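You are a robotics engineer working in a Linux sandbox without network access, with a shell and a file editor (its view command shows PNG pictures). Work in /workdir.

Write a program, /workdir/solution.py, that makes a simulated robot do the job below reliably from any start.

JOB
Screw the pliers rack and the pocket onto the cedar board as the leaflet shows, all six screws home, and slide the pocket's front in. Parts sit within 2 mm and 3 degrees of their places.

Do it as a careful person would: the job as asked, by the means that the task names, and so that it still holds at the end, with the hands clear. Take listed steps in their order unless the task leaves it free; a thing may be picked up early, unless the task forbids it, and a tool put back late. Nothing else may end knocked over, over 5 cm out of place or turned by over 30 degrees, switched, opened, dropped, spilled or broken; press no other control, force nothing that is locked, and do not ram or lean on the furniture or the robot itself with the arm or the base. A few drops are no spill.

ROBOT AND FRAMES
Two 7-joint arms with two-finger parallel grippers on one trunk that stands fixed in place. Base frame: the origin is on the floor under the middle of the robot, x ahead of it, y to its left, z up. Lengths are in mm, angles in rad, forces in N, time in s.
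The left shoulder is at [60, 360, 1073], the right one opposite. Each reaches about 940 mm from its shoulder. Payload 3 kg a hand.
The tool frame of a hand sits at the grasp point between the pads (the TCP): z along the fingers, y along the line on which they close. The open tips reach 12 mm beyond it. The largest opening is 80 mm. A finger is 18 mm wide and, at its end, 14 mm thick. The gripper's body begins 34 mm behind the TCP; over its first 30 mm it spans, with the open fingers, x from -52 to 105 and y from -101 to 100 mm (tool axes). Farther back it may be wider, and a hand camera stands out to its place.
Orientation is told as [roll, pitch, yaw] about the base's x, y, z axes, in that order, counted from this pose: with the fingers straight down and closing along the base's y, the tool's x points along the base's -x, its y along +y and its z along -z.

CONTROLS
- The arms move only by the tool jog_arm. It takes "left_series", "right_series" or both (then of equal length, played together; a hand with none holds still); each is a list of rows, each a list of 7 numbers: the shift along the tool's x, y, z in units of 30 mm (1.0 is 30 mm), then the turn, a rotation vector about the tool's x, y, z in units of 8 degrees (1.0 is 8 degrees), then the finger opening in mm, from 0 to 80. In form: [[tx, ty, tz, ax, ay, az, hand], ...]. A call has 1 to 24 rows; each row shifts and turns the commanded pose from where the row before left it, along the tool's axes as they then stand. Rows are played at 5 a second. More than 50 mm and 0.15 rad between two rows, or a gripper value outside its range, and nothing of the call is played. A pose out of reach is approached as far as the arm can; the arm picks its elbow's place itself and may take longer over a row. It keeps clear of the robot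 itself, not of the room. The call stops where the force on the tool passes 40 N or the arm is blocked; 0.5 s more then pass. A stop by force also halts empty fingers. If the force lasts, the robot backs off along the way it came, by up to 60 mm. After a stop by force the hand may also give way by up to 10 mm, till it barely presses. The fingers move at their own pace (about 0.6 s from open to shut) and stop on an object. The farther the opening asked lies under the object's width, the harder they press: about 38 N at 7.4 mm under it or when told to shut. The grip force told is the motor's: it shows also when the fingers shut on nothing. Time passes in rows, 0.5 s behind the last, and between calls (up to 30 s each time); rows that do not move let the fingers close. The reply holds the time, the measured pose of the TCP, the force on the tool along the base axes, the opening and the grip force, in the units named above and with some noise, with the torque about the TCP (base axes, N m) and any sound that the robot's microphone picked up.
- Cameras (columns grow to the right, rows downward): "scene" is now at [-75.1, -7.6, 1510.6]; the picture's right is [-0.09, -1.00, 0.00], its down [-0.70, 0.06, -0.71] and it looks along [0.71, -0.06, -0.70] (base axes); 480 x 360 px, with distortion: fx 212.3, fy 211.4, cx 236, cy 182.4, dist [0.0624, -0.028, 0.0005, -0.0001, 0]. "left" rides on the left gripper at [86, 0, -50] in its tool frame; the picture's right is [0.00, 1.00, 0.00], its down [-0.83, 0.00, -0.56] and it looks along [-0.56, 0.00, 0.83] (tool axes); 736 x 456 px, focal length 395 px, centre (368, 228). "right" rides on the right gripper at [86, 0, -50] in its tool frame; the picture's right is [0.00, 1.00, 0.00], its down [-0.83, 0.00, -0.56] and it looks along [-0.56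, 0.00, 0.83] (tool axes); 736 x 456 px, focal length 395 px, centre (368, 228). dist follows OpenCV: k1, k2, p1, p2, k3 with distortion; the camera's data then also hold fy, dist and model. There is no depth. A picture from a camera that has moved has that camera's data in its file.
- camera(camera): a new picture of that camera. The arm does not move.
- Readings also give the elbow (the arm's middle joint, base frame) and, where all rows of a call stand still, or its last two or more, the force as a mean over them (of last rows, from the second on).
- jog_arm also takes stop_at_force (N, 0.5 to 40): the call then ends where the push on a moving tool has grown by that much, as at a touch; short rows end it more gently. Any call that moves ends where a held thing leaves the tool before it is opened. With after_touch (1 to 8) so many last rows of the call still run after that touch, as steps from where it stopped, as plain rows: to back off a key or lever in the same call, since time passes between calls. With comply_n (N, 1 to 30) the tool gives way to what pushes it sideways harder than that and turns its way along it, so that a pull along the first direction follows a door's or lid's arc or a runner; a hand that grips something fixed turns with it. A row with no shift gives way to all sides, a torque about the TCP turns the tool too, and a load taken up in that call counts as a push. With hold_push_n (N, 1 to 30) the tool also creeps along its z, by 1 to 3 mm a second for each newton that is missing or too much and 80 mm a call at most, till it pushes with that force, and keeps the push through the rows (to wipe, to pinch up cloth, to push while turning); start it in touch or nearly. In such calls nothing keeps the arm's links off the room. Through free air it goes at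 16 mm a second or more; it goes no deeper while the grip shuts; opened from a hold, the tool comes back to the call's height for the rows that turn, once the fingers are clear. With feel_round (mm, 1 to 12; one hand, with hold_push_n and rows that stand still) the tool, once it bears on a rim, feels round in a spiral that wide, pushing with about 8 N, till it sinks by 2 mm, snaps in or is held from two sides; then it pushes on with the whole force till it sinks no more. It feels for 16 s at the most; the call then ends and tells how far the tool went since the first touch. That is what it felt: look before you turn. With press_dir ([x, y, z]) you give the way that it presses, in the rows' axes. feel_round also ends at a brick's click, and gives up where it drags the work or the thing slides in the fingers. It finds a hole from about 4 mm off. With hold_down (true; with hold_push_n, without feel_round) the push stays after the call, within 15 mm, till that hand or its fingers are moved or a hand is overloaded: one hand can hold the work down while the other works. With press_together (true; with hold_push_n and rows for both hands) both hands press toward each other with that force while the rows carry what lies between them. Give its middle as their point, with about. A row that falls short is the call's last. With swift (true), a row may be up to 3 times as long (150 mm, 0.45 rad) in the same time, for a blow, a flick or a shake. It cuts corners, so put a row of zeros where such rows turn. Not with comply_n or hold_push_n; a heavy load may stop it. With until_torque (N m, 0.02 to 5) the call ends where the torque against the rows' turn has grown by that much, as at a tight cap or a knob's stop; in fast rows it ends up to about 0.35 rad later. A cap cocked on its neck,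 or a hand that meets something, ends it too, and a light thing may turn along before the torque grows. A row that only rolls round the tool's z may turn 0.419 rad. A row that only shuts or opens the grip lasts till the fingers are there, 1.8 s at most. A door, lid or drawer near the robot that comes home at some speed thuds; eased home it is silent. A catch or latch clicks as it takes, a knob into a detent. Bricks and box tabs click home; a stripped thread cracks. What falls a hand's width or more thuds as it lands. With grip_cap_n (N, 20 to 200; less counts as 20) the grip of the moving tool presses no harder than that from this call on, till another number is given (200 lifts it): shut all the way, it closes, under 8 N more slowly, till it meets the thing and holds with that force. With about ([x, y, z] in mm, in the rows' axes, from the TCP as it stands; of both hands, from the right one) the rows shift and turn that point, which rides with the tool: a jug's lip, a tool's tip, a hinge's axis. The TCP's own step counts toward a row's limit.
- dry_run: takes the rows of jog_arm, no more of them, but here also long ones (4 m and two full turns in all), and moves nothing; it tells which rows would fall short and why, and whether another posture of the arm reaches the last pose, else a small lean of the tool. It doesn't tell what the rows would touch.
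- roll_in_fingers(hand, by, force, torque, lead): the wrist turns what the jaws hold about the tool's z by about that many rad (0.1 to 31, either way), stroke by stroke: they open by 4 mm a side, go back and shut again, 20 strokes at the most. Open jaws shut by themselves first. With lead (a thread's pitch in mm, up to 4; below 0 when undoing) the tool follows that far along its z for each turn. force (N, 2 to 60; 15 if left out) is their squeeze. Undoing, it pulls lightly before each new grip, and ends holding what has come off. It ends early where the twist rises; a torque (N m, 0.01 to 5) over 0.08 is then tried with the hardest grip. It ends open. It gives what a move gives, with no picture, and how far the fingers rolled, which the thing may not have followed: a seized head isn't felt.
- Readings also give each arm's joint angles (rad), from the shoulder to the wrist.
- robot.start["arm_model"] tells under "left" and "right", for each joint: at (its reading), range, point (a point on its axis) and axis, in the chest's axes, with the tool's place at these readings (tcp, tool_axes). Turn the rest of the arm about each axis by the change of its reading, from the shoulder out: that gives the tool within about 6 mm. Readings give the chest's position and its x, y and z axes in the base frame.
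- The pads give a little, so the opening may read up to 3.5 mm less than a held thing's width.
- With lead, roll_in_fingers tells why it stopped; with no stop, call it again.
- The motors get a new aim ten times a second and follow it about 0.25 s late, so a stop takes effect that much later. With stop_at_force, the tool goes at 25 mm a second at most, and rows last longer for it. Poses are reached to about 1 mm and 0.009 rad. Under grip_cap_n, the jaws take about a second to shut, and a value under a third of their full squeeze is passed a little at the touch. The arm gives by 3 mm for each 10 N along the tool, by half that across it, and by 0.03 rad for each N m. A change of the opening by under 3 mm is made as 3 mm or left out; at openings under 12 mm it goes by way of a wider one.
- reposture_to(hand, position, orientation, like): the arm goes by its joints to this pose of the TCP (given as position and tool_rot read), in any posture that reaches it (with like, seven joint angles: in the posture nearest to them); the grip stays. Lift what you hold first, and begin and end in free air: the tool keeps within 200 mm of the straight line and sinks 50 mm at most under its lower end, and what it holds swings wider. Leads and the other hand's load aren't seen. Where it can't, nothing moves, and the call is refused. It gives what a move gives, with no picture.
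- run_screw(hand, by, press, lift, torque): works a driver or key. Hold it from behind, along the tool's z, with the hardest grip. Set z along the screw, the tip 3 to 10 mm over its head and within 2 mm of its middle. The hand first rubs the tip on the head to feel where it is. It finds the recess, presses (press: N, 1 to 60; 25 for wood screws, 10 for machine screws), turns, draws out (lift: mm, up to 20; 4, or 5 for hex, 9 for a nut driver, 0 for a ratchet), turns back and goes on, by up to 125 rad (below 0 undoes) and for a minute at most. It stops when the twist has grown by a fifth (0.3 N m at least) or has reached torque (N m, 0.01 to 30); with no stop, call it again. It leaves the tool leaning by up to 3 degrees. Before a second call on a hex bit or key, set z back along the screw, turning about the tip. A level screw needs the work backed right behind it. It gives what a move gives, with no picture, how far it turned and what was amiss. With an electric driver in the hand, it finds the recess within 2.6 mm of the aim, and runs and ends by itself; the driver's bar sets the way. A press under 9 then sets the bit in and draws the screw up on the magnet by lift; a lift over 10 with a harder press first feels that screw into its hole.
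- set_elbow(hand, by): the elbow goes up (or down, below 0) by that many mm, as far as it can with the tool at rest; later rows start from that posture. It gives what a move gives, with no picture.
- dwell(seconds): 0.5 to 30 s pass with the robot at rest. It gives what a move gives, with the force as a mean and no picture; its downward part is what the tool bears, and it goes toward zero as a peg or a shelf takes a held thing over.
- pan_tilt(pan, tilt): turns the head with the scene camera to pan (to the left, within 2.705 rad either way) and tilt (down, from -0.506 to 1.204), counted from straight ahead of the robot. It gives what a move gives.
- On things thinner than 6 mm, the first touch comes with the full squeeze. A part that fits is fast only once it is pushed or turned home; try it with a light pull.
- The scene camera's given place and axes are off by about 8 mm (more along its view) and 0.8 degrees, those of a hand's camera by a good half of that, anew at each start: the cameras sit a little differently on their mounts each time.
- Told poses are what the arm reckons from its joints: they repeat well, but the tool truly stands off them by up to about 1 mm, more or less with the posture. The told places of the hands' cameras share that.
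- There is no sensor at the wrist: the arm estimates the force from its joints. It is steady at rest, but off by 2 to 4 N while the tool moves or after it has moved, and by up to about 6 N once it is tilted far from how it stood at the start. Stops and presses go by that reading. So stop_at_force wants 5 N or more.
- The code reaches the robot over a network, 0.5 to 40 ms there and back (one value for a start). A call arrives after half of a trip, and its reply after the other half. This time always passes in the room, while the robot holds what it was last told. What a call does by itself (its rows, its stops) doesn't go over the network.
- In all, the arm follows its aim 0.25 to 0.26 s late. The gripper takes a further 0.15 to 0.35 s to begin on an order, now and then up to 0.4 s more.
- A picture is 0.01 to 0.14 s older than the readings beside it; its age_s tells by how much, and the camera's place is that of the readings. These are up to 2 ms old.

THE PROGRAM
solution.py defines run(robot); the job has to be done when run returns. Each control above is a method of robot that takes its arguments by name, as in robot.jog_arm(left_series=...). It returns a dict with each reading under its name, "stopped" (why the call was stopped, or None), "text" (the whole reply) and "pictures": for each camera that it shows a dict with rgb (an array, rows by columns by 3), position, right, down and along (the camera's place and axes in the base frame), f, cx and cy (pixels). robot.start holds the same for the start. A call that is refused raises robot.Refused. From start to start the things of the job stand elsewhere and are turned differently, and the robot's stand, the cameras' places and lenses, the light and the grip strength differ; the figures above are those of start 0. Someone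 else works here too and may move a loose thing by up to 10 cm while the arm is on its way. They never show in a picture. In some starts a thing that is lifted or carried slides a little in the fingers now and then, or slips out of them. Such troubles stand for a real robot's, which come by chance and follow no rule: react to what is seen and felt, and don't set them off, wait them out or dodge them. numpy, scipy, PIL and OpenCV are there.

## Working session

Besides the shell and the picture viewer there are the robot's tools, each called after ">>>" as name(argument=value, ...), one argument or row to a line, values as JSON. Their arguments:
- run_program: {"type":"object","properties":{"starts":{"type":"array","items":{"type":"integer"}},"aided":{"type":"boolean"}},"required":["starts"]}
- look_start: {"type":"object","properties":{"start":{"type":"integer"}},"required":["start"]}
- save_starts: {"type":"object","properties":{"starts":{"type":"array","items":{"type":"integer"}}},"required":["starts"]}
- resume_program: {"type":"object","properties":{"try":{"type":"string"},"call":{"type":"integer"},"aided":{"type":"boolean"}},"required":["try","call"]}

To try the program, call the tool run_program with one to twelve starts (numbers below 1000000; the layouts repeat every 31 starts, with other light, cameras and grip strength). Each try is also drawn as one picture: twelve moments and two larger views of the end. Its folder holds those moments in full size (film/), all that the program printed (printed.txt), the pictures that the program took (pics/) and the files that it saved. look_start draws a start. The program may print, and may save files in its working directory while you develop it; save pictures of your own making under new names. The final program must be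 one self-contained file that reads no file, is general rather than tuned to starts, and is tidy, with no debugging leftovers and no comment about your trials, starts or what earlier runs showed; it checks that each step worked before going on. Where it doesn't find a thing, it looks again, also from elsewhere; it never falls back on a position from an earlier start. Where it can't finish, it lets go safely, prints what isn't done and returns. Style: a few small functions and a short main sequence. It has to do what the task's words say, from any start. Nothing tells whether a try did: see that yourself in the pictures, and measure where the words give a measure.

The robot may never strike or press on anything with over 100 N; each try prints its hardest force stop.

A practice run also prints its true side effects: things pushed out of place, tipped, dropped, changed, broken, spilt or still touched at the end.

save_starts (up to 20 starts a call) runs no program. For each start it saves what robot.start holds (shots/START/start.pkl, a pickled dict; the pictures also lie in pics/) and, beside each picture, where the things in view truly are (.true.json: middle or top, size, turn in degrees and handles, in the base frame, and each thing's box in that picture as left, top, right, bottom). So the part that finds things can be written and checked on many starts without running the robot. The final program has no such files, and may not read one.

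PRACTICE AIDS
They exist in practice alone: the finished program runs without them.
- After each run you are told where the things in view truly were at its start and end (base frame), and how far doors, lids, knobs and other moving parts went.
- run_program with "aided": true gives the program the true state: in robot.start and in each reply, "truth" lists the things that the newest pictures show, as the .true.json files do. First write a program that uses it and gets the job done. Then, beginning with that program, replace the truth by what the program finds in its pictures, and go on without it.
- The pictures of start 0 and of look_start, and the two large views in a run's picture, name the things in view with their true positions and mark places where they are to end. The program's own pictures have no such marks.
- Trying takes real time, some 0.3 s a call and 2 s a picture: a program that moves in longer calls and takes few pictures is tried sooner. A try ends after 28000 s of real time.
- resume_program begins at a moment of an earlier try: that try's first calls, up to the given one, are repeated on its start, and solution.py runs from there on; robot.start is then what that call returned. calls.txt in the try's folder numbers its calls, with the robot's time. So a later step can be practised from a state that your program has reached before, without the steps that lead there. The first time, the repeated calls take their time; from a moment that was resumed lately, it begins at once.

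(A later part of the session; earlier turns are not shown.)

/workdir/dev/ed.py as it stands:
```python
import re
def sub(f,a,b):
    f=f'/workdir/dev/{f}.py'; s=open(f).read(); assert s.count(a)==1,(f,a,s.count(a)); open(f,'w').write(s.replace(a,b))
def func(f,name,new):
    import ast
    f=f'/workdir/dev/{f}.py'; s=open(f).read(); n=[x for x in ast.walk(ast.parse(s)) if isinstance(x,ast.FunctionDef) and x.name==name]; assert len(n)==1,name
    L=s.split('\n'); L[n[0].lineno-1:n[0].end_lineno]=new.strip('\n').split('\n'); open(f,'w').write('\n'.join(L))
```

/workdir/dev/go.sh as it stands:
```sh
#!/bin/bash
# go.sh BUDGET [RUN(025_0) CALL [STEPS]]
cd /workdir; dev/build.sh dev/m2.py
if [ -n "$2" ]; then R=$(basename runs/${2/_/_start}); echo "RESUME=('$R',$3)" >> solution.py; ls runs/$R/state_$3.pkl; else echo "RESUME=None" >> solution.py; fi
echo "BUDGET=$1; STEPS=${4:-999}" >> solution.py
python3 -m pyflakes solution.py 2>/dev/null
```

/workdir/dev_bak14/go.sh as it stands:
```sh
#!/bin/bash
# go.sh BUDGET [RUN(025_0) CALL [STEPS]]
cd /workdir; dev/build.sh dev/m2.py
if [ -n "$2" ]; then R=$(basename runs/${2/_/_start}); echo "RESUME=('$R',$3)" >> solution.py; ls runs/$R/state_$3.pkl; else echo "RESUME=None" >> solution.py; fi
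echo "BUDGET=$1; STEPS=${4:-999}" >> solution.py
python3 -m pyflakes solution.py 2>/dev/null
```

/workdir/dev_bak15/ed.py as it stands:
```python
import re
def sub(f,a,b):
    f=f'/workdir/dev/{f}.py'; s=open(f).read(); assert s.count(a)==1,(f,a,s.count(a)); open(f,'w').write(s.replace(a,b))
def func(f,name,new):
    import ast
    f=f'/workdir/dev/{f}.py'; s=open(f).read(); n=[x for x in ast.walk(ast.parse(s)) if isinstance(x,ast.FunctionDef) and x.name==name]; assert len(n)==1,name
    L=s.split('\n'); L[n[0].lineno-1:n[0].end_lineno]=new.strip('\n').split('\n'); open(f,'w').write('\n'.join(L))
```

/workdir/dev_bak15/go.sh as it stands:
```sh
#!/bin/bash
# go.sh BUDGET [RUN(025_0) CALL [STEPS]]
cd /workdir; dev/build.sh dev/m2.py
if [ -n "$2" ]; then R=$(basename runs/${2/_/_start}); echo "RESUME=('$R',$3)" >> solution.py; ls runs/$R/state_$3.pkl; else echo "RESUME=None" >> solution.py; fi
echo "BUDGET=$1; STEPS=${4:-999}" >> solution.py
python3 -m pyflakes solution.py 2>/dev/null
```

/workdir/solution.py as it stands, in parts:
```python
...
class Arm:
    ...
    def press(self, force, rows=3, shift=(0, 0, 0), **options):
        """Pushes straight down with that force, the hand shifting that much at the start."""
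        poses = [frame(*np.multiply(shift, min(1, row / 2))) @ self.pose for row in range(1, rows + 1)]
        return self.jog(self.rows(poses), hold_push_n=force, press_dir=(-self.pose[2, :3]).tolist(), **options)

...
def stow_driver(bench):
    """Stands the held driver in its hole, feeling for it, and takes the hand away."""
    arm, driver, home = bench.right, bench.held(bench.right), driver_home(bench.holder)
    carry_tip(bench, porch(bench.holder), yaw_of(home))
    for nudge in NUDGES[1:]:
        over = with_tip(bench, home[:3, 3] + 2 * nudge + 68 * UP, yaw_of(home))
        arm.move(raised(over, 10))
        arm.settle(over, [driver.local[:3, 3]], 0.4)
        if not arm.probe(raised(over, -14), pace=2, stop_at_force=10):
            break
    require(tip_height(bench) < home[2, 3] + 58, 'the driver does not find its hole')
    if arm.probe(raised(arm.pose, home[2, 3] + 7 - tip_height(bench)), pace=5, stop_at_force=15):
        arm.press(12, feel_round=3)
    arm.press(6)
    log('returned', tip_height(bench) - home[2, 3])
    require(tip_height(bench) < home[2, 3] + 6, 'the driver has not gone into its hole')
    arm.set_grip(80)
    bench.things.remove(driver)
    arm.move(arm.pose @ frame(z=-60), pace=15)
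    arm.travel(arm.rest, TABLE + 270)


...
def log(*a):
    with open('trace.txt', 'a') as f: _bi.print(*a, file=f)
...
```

View /workdir/pics/m.png

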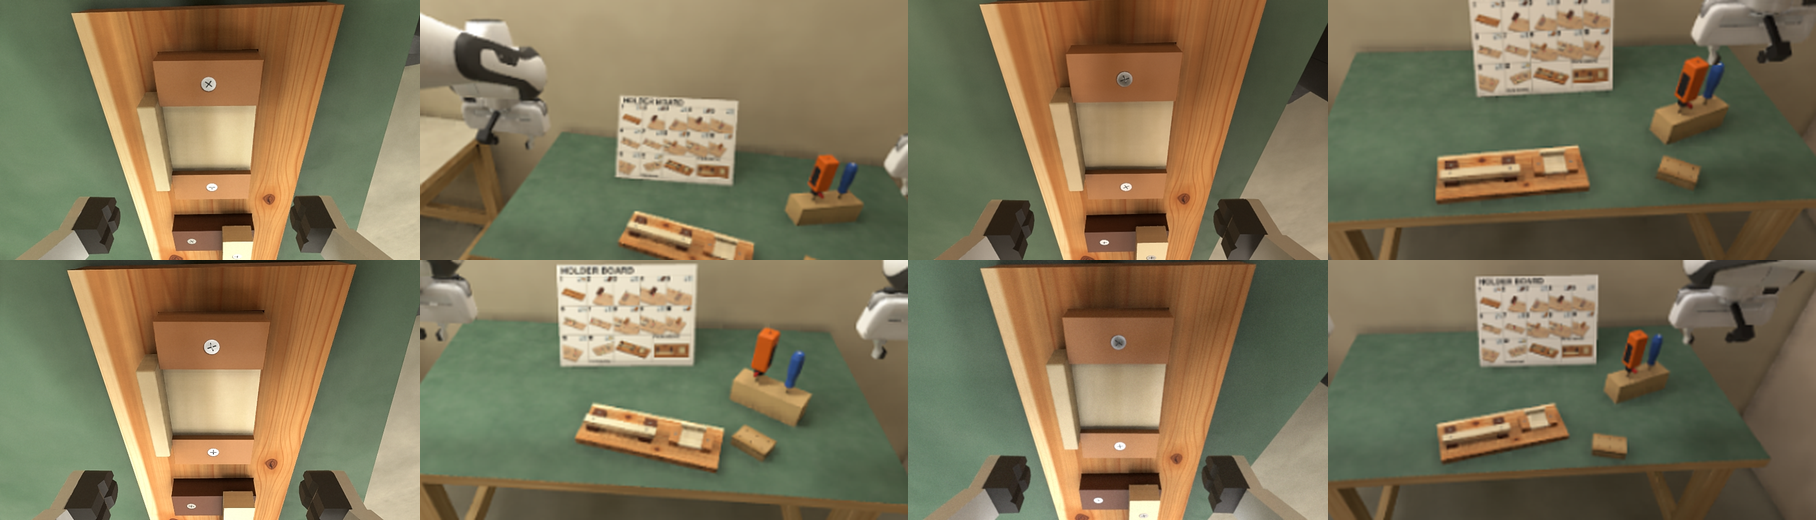

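```bash
cd /workdir; grep -n "STEP put the driver back" runs/090_start274/trace.txt; awk '/STEP put the driver back/{f=1} /STEP fetch the front/{f=0} f' runs/090_start274/trace.txt | grep -v -E '^confirm (sp|gr|po|pl|board|screw)' | sed -E 's/ (right|left) joints allow.*//; s/ J\[[^]]*\]//; s/jog_arm //' | cut -c1-190 | head -70
```

```text
881:=== STEP put the driver back
908:=== STEP put the driver back
=== STEP put the driver back
  #460 {'right': 9} t=747.0 | [750.6, -160.5, 1061.0] [0.009, -0.311, 0.11] F[-0.7, 1.3, -1.7] T[-0.1, 0.02, -0.02] o42.1 g36.9
  #461 camera {'camera': 'right'} t=None
driver [0.1, 0.1, -0.1, -0.0, -0.04, 0.03] tip in tool [60.22, -0.82, 188.49]
confirm tool block [823.5, -315.3, 740.0, -123.35] [0.51 0.   0.84 0.86] 
  #462 {'right': 9} t=749.5 | [745.4, -214.0, 1040.8] [0.002, -0.309, -0.578] F[0.0, 2.2, -0.9] T[0.03, 0.12, -0.17] o42.1 g36.8
  #463 {'right': 5} t=751.0 | [846.1, -280.1, 1022.1] [0.003, -0.311, -0.586] F[-2.2, 0.2, -2.0] T[0.1, -0.14, 0.09] o42.1 g36.9
  #464 {'right': 3} t=752.1 | [846.3, -279.0, 1011.3] [0.005, -0.312, -0.578] F[-1.8, 1.1, -3.7] T[-0.06, -0.05, -0.02] o42.1 g36.9
   settle [-0.21 -0.98  0.57] 0.0
  #465 {'right': 5} t=753.6 | [846.2, -279.8, 1012.5] [0.005, -0.312, -0.578] F[-0.4, 0.2, -3.1] T[0.0, -0.03, 0.02] o42.1 g37.8
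   settle [-0.11 -0.18 -0.63] 0.0
  #466 {'right': 9, 'stop_at_force': 10} t=755.9 | [846.3, -280.0, 998.1] [-0.002, -0.304, -0.576] F[-1.5, 3.5, -2.7] T[-0.01, 0.32, -0.05] o42.1 g36.8
  #467 {'right': 11, 'stop_at_force': 15} t=758.6 | [847.0, -280.2, 951.1] [-0.002, -0.305, -0.585] F[-1.5, 3.0, 1.9] T[0.19, 0.29, -0.05] o42.1 g37.0
  #468 {'right': 3, 'hold_push_n': 6, 'press_dir': [0.3, 0.0, 0.95]} t=759.8 | [846.6, -280.0, 949.9] [-0.002, -0.309, -0.585] F[-1.6, 2.2, 0.6] T[0.21, 0.24, -0.07] o42.1 g37.0
returned 6.030923199732229
PRINT Trying to put the driver back: the driver has not gone into its hole.
STATE 468
=== STEP get ready
  #469 {'left': 3} t=761.3 | [599.7, 449.9, 1079.8] [-0.003, 0.0, -0.002] F[-1.3, -1.4, -1.1] T[0.05, 0.0, -0.13] o45.6 g0.0
  #470 {'left': 2} t=762.2 | [599.7, 449.9, 1079.8] [-0.003, 0.0, -0.002] F[-1.1, -1.4, -1.0] T[0.05, 0.03, -0.13] o45.6 g0.2
  #471 {'right': 9} t=764.5 | [847.5, -280.5, 1040.6] [-0.003, -0.318, -0.585] F[-1.5, 0.0, -1.0] T[0.01, -0.08, 0.03] o42.1 g37.1
  #472 {'left': 8, 'right': 8} t=766.8 | [559.7, 379.7, 1060.4] [-0.003, 0.0, -0.002] F[-1.1, -1.7, -2.2] T[0.2, 0.01, -0.07] o45.6 g0.0 | [600.0, -381.3, 1060.8] [0.003, 0.0, 0.002] F[-0.1,
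  #473 camera {'camera': 'left'} t=None
  #474 camera {'camera': 'right'} t=None
STATE 474
=== STEP put the driver back
  #475 {'left': 6} t=768.7 | [599.6, 450.3, 1079.8] [0.005, 0.002, 0.0] F[-0.3, -1.6, -1.5] T[0.2, -0.04, -0.13] o45.6 g0.1
  #476 {'right': 10} t=771.2 | [750.1, -160.2, 1060.4] [0.005, -0.304, 0.103] F[1.5, 1.3, -1.3] T[-0.16, 0.13, -0.2] o42.1 g36.5
  #477 camera {'camera': 'right'} t=None
driver [-2.1, 0.0, 0.0, 0.0, 0.56, 0.01] tip in tool [62.18, -0.81, 187.84]
confirm tool block [823.9, -315.5, 740.0, -123.43] [0.4  0.   0.85 0.86] 
  #478 {'right': 9} t=773.7 | [746.6, -214.0, 1040.5] [0.0, -0.326, -0.576] F[0.3, 0.9, -1.1] T[-0.04, 0.11, -0.07] o42.1 g36.5
  #479 {'right': 5} t=775.2 | [847.1, -280.2, 1021.6] [0.007, -0.321, -0.586] F[-1.1, 0.7, -3.5] T[-0.11, -0.16, -0.1] o42.1 g36.9
  #480 {'right': 3} t=776.3 | [846.7, -279.4, 1011.5] [0.007, -0.321, -0.586] F[0.5, -1.2, -1.3] T[0.17, 0.11, 0.05] o42.1 g37.3
   settle [-0.19 -1.29  0.37] 0.0
  #481 {'right': 5} t=777.8 | [846.6, -281.2, 1012.9] [0.007, -0.321, -0.586] F[-0.3, -0.1, -1.0] T[0.11, -0.02, 0.06] o42.1 g36.5
   settle [-0.09  0.51 -1.03] 0.0
  #482 {'right': 4} t=779.1 | [846.8, -280.8, 1011.2] [0.004, -0.316, -0.58] F[0.0, 0.7, 0.0] T[0.06, 0.11, 0.02] o42.1 g37.3
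   settle [0.85 0.03 0.66] 0.0
  #483 {'right': 5} t=780.7 | [847.4, -280.0, 1011.8] [0.004, -0.316, -0.58] F[-0.5, -0.7, -2.2] T[0.06, -0.08, 0.05] o42.1 g37.3
   settle [ 0.25 -0.77  0.06] 0.0
  #484 {'right': 5} t=782.2 | [847.4, -280.6, 1012.0] [0.004, -0.316, -0.58] F[-0.7, -1.5, -1.4] T[0.12, 0.03, 0.06] o42.1 g36.8
   settle [ 0.25 -0.17 -0.14] 0.0
  #485 {'right': 9, 'stop_at_force': 10} t=784.5 | [846.2, -280.0, 998.0] [0.0, -0.316, -0.579] F[-2.7, 1.6, -1.9] T[0.22, 0.3, -0.01] o42.1 g36.9
  #486 {'right': 11, 'stop_at_force': 15} t=787.2 | [846.1, -280.3, 951.1] [0.002, -0.32, -0.579] F[-0.3, 2.5, -2.5] T[0.05, 0.25, -0.12] o42.1 g37.7
  #487 {'right': 3, 'hold_push_n': 6, 'press_dir': [0.31, -0.0, 0.95]} t=788.3 | [846.8, -280.6, 946.8] [0.002, -0.32, -0.579] F[-0.4, 1.8, -1.5] T[0.12, 0.31, -0.02] o42.1 g37.4
returned 2.9345610560945943
  #488 {'right': 4} t=790.0 | [847.2, -281.1, 947.3] [-0.002, -0.324, -0.578] F[0.2, 0.9, 2.0] T[-0.06, 0.13, -0.03] o80.0 g0.1
  #489 {'right': 6} t=791.8 | [830.7, -270.4, 1003.7] [-0.002, -0.324, -0.578] F[0.9, -0.3, 0.4] T[0.09, 0.07, -0.08] o80.0 g0.0
  #490 {'right': 11} t=794.5 | [600.1, -449.8, 1079.3] [0.005, -0.005, 0.0] F[-2.0, 1.5, 2.6] T[0.04, -0.19, -0.05] o80.0 g0.0
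STATE 490
```

```bash
cd /workdir; for s in 272 274; do echo == $s; grep -E '^=== STEP .*screw|rests|driving 15|aim error|^place|^driver in|^bias' runs/090_start$s/trace.txt | sed -E 's/ +/ /g; s/=== STEP /\n/; s/ rests /r/; s/ driving 15 /d/; s/\] 0$/]/' | tr '\n' ' ' | sed -E 's/(drive a|start a)/\n\1/g' | cut -c1-620; echo; done
```

```text
== 272
 
drive a screw of the left spacer driver in holder 0.3 [-1.4, 0.7, 0.0, -0.0, 0.0, 0.0] 1.0 bias [1.0, 0.0, -2.4, 0.0, 0.0, 0.0] [-0.5, -1.2, 0.0, -0.0, 0.42, -0.65] place [-0.1, -0.2, 0.0, -0.05, 0.0, 0.0] r[ 0.5 0.6 27.1] r[ 0.8 -0.3 27.1] r[ 0.1 -1.1 27.1] r[ 0. -2.4 27.1] r[ 1.2 1.7 27.2] r[ 2.9 2.1 27.1] r[-2.2 -0.3 18.4] r[-1.7 -0.9 6.8] d[-2.8 -0.5 5.5] d[-2.9 -0.4 3.4] aim error [-1.7 -0.9 0.5]  
drive a screw of the right spacer place [-0.4, 0.2, 0.0, 0.07, 0.0, 0.0] r[-1. 0.3 27.1] r[-0.9 -0.2 27.1] r[-1.3 -1.3 26.9] r[-2.1 -1.5 26.1] r[ 1.4 2.5 26.2] r[-2.4 0.7 18.3] r[1.3 1.1 8.7] r[0.4 0.3 8.9] r[-0.2 -0.2 8.9] r[0.7 2. 8.7] r[-1.6 0.9 6.4] d[-2.8 -0.6 4.7] d[-3.2 -0.1 2.9] aim error [-1.6 0.9 0.1]  
start a screw of the bar place [0.6, 0.1, 0.0, 0.03, 0.0, 0.0] r[-1.2 -0.7 27. ] r[-1.8 -1.1 27. ] r[-1.3 -1.8 27.1] r[-1.5 -1.4 26.3] r[-0.6 0.9 27.2] r[ 0.1 0.3 27.1] r[-3. -0.8 17.7] r[-3.3 -0.1 14.2] r[-1.7 0.1 12.3] d[-3.8 -2.2 10.7] d[-3.5 -1.7 8.9] aim error [-1.7 0.1 0. ]  
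drive a screw of the bar place [-0.3, -1.8, 0.0, -1.55, 0.0, 0.0] r[-5.1 0.8 26.8] r[-4.9 -0. 26.9] r[-5.4 -0.6 26.9] r[-7.7 -1.4 26.3] r[-4.1 2. 27. ] r[-3.9 1.6 26.9] r[-7. 0. 18.2] r[-2.6 -0.1 14.8] r[-3.1 -0.4 12.3] d[-3.9 -0.2 10.6] d[-4. -0.2 8.6] aim error [-3.1 -0.4 -0. ]  
drive a screw of the bar r[-1.2 0.5 18. ] r[-1.9 -0. 10.1] d[-2.1 -0. 8.1]  
drive a screw of the left block place [-0.1, 0.4, 0.0, 0.0, 0.0, 0.0] r[-2.1 0.5 17.8] r[-2.5 0.8 6.4] d[-2.9 0.4 4.6] d[-2.9 0.5 2.4] aim error [-2.5 0.8 0.1]  
drive a screw of the right block place [0.2, 0.1, 0.0, 0.36, 0.0, 0.0] r[-2.1 -0. 17.3] r[-2.3 0.4 6.2] d[-3. 1. 4.5] d[-3. 1.1 2.2] aim error [-2.3 0.4 -0.1] 

== 274
 
drive a screw of the left spacer driver in holder 0.3 [-1.8, 0.3, 0.0, -0.0, 0.0, 0.0] 1.0 bias [0.5, -0.0, -1.1, 0.0, 0.0, 0.0] [-0.5, -0.3, -0.0, -0.0, 0.27, 0.04] place [-0.0, -0.1, 0.0, -0.58, 0.0, 0.0] r[ 0. 0.2 18.7] r[-1.1 -0.8 6.8] d[-1.5 -1.2 5.7] d[-1.2 -1. 4.1] d[-1.4 -1. 3. ] aim error [-1.1 -0.8 0.5]  
drive a screw of the right spacer place [-0.3, 0.1, 0.0, -0.12, 0.0, 0.0] r[-1.2 -0.8 17.9] r[-0.9 -1.2 7. ] d[-1.5 -1.2 5.4] d[-1.3 -1.1 3.8] aim error [-0.9 -1.2 0.7]  
start a screw of the bar place [-1.3, 0.2, 0.0, 0.09, 0.0, 0.0] r[-0. 0.5 19.5] r[-1.4 -0.4 12.1] d[-1.8 -0.7 10.7] d[-2.2 -0.3 8.9] aim error [-1.4 -0.4 -0.2]  
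drive a screw of the bar place [-0.5, 0.9, 0.0, 0.16, 0.0, 0.0] r[ 0.1 -0.5 18.3] r[-0.5 -0.7 14.9] r[-0.7 -0.3 15. ] r[-1. -1.6 15. ] r[-0.3 0.8 15. ] r[-2.3 -0.7 15. ] r[ 0.1 -1.6 14.9] r[-0.5 1.7 14.9] r[-3.1 -1.8 15. ] r[ 2.3 0.4 15.1] r[-2.4 0.1 14.9] d[-6.1 0.2 11.5] d[-1.3 -0.8 10.5] d[-1.7 -0.7 9.2] aim error [-2.4 0.1 2.3]  
drive a screw of the bar r[-0.4 0.4 18.7] r[-0.4 -0.6 8.8] d[-0.5 -0.8 8. ]  
drive a screw of the left block place [0.1, -0.2, 0.0, 0.42, 0.0, 0.0] r[-1. -0.7 27. ] r[-0.7 -0.4 27. ] r[-0.5 -1.6 18.6] r[-1.3 -2.2 7. ] d[-1.8 -2.1 4.7] d[-1.6 -2.1 2.8] aim error [-1.3 -2.2 0.7]  
drive a screw of the right block place [0.3, 0.3, 0.0, 0.02, 0.0, 0.0] r[-2.2 -0.7 27. ] r[-1.5 -0.8 27.2] r[-1.9 -2. 18.7] r[-1.6 -2.2 6.8] d[-1.7 -2.2 5.1] d[-1.7 -2.3 2.9] aim error [-1.6 -2.2 0.5] 
```

```bash
cd /workdir; awk '/STEP drive a screw of the left spacer/{f=1} /^heads/{f=0;exit} f' runs/090_start277/trace.txt | grep -v -E '^confirm (sp|gr|po|pl|board|screw)' | sed -E 's/ (right|left) joints allow[^]]*\]//g; s/ F\[[^]]*\] T\[[^]]*\]//g; s/jog_arm //' | cut -c1-330 | head -40
```

```text
=== STEP drive a screw of the left spacer
  #133 {'left': 14} t=206.8 | [601.1, 450.4, 1079.8] [-0.002, 0.005, -0.004] o41.2 g0.0 J[-0.1, 0.0, -0.1, 2.0, 0.0, 1.1, -0.2]
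  #134 {'right': 10} t=209.9 | [814.1, -321.4, 1082.3] [-0.004, -0.047, -0.037] o79.9 g0.1 J[0.1, 0.7, -0.0, 1.0, 0.0, 1.4, 0.1]
  #135 camera {'camera': 'right'} t=None
confirm tool block [960.8, -329.9, 740.0, -92.1] [0.61 0.   0.9  0.69] 
confirm tool block [960.8, -329.9, 740.0, -92.09] [0.   0.   0.89 0.69] 
  #136 {'right': 8} t=212.2 | [962.4, -287.9, 997.3] [0.004, -0.665, -0.042] o79.9 g0.0 J[0.1, 1.1, -0.1, 0.8, -0.0, 0.6, 0.2]
  #137 camera {'camera': 'right'} t=None
driver in holder 0.6599999999999997 [-1.5, 1.1, 0.0, -0.0, 0.0, 0.0] 1.0
  #138 {'right': 6} t=214.1 | [961.1, -287.3, 950.0] [0.005, -0.658, -0.035] o79.9 g0.0 J[0.1, 1.1, -0.1, 0.8, -0.0, 0.5, 0.2]
   settle [-0.22  0.46  0.  ] 0.0
  #139 {'right': 4} t=215.4 | [961.0, -286.9, 942.0] [-0.005, -0.656, -0.038] o79.9 g0.0 J[0.1, 1.2, -0.1, 0.8, -0.0, 0.5, 0.2]
  #140 {'right': 6} t=217.7 | [961.0, -286.9, 942.0] [-0.005, -0.656, -0.038] o41.9 g34.8 J[0.1, 1.2, -0.1, 0.8, -0.0, 0.5, 0.2]
  #141 camera {'camera': 'right'} t=None
bias [0.5, -0.0, -0.9, 0.0, 0.0, 0.0] [2.0, -0.5, 0.0, -0.0, -0.41, 0.08]
  #142 {'right': 8} t=219.9 | [960.7, -287.6, 1019.6] [-0.005, -0.656, -0.038] o41.9 g34.6 J[0.1, 1.1, -0.1, 0.8, -0.0, 0.7, 0.2]
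  #143 {'right': 5} t=221.5 | [841.4, -282.2, 1038.3] [-0.005, -0.651, -0.047] o41.9 g35.6 J[0.2, 0.5, -0.2, 1.7, -0.1, 0.3, 0.3]
  #144 {'right': 15} t=225.0 | [400.1, -165.9, 1038.9] [-0.009, -0.654, 0.023] o41.9 g34.8 J[0.7, -0.6, -0.2, 2.9, -1.0, 0.5, 1.3]
  #145 camera {'camera': 'right'} t=None
driver [0.5, -0.3, -0.2, 0.0, -0.15, -0.1] tip in tool [117.91, 0.27, 156.81]
```

```bash
cd /workdir; awk '/STEP drive a screw of the left spacer/{f=1} /^aim error/{f=0;exit} f' runs/090_start277/trace.txt | tail -n +19 | grep -v -E '^confirm (sp|gr|po|pl|board|screw)|settle' | sed -E 's/ (right|left) joints allow[^]]*\]//g; s/ F\[[^]]*\] T\[[^]]*\]//g; s/jog_arm //' | cut -c1-330 | head -32; grep -c reposture runs/090_start277/trace.txt
```

```text
  #145 camera {'camera': 'right'} t=None
driver [0.5, -0.3, -0.2, 0.0, -0.15, -0.1] tip in tool [117.91, 0.27, 156.81]
heads [[0.63, 0.28], [0.51, 0.39], [0.51, 0.42], [0.53, 0.39], [0.8, 0.14], [0.77, 0.17]]
  #146 {'right': 12} t=228.2 | [642.3, -321.1, 981.2] [-0.011, -0.643, 0.061] o41.9 g35.0 J[0.6, 0.1, -0.4, 2.4, 0.7, -0.1, -0.6]
  #147 {'right': 3} t=229.4 | [642.0, -320.9, 975.5] [0.002, -0.644, 0.054] o41.9 g34.5 J[0.5, 0.2, -0.3, 2.4, 0.8, -0.1, -0.7]
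  #148 {'right': 5} t=230.9 | [642.7, -322.1, 976.7] [0.0, -0.644, 0.054] o41.9 g35.0 J[0.5, 0.1, -0.3, 2.4, 0.8, -0.1, -0.7]
   aimed [ 0.1  0.  -3.5]
  #149 {'right': 8} t=233.0 | [640.4, -321.4, 972.8] [0.007, -0.651, 0.05] o41.9 g34.3 J[0.4, 0.2, -0.2, 2.4, 0.9, -0.1, -0.7]
   pressed [ 1.  -1.9  0.4]
  #150 {'right': 9} t=235.4 | [641.3, -321.1, 970.2] [-0.007, -0.651, 0.068] o41.9 g34.9 J[0.4, 0.2, -0.1, 2.4, 0.9, -0.1, -0.8]
   circled [0.1 0.1 3. ]
  #151 {'right': 7} t=237.3 | [641.5, -321.7, 1037.1] [-0.004, -0.647, 0.056] o41.9 g34.9 J[1.1, -0.0, -1.1, 2.5, -0.2, 0.1, 0.2]
  #152 {'right': 11} t=240.2 | [400.3, -166.7, 1038.8] [-0.002, -0.648, 0.023] o41.9 g35.1 J[0.8, -0.7, -0.3, 2.9, -1.1, 0.5, 1.4]
  #153 camera {'camera': 'right'} t=None
driver [-0.0, -0.4, -0.0, -0.0, 0.0, -0.11] tip in tool [117.93, -0.11, 156.81]
heads [[0.02, 0.92], [0.7, 0.25], [0.46, 0.37], [0.57, 0.34], [0.72, 0.15], [0.77, 0.1]]
  #154 {'right': 9} t=243.1 | [620.8, -113.6, 1038.5] [-0.005, -0.646, 0.667] o41.9 g35.1 J[2.2, -0.2, -1.8, 2.3, -0.1, 0.1, -0.3]
  #155 camera {'camera': 'right'} t=None
driver [-0.2, -0.1, -0.1, -0.0, 0.04, -0.02] tip in tool [118.11, -0.21, 156.79]
place [-0.3, -0.3, 0.0, 0.45, 0.0, 0.0]
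  #156 {'right': 10} t=245.8 | [690.6, 121.5, 1039.0] [-0.004, -0.649, 0.67] o41.9 g35.2 J[2.9, -1.3, -1.6, 1.5, -1.7, 1.0, 0.7] right hand out of reach, approached as far as the arm can: row 8 (row 8: joint 1 at its end (1 is at the shoulder); short by 31.0 mm and 0.0 rad)
  #157 {'right': 3} t=246.5 | [691.8, 121.4, 1038.2] [-0.004, -0.651, 0.67] o41.9 g34.6 J[2.9, -1.3, -1.6, 1.5, -1.7, 1.0, 0.7] right hand out of reach, approached as far as the arm can: row 1 (row 1: joint 1 at its end (1 is at the shoulder); short by 21.0 mm and 0.0 rad)
PRINT Trying to drive a screw of the left spacer: the right hand does not get to its place.
STATE 157
=== STEP get ready
  #158 {'left': 3} t=248.0 | [601.2, 450.6, 1079.9] [-0.002, 0.005, -0.004] o51.5 g0.0 J[-0.1, 0.0, -0.1, 2.0, 0.0, 1.1, -0.2]
  #159 {'left': 2} t=249.0 | [601.2, 450.6, 1079.9] [-0.002, 0.005, -0.004] o51.5 g0.1 J[-0.1, 0.0, -0.1, 2.0, 0.0, 1.1, -0.2]
  #160 {'right': 2} t=249.9 | [691.7, 120.7, 1039.5] [-0.003, -0.649, 0.662] o41.9 g35.2 J[2.9, -1.3, -1.6, 1.5, -1.7, 1.0, 0.7]
  #161 {'left': 9, 'right': 9} t=252.4 | [561.3, 139.9, 1079.6] [0.004, -0.001, 0.002] o51.5 g0.0 J[0.2, -0.0, 0.2, 2.1, -0.0, 1.1, 0.4] | [599.8, -139.8, 1080.3] [-0.002, 0.004, 0.003] o41.9 g35.6 J[2.3, -1.2, -1.3, 1.8, -1.1, 1.7, 1.1]
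  #162 camera {'camera': 'left'} t=None
  #163 camera {'camera': 'right'} t=None
STATE 163
4
```

```bash
cd /workdir/dev; python3 - <<'E'
from ed import *
sub('p5',"""    arm.press(6)
    log('returned'""","""    arm.press(6, 7)
    log('returned'""")
E
cd ..; dev/go.sh 14; python3 -m py_compile solution.py; grep -h "^returned" runs/090_start*/trace.txt | awk '{printf "%.1f ", $2}'
```

```text
3.8 2.2 1.7 4.4 0.0 6.0 2.9 3.4 1.6 3.8 0.8 0.7 -0.0 
```

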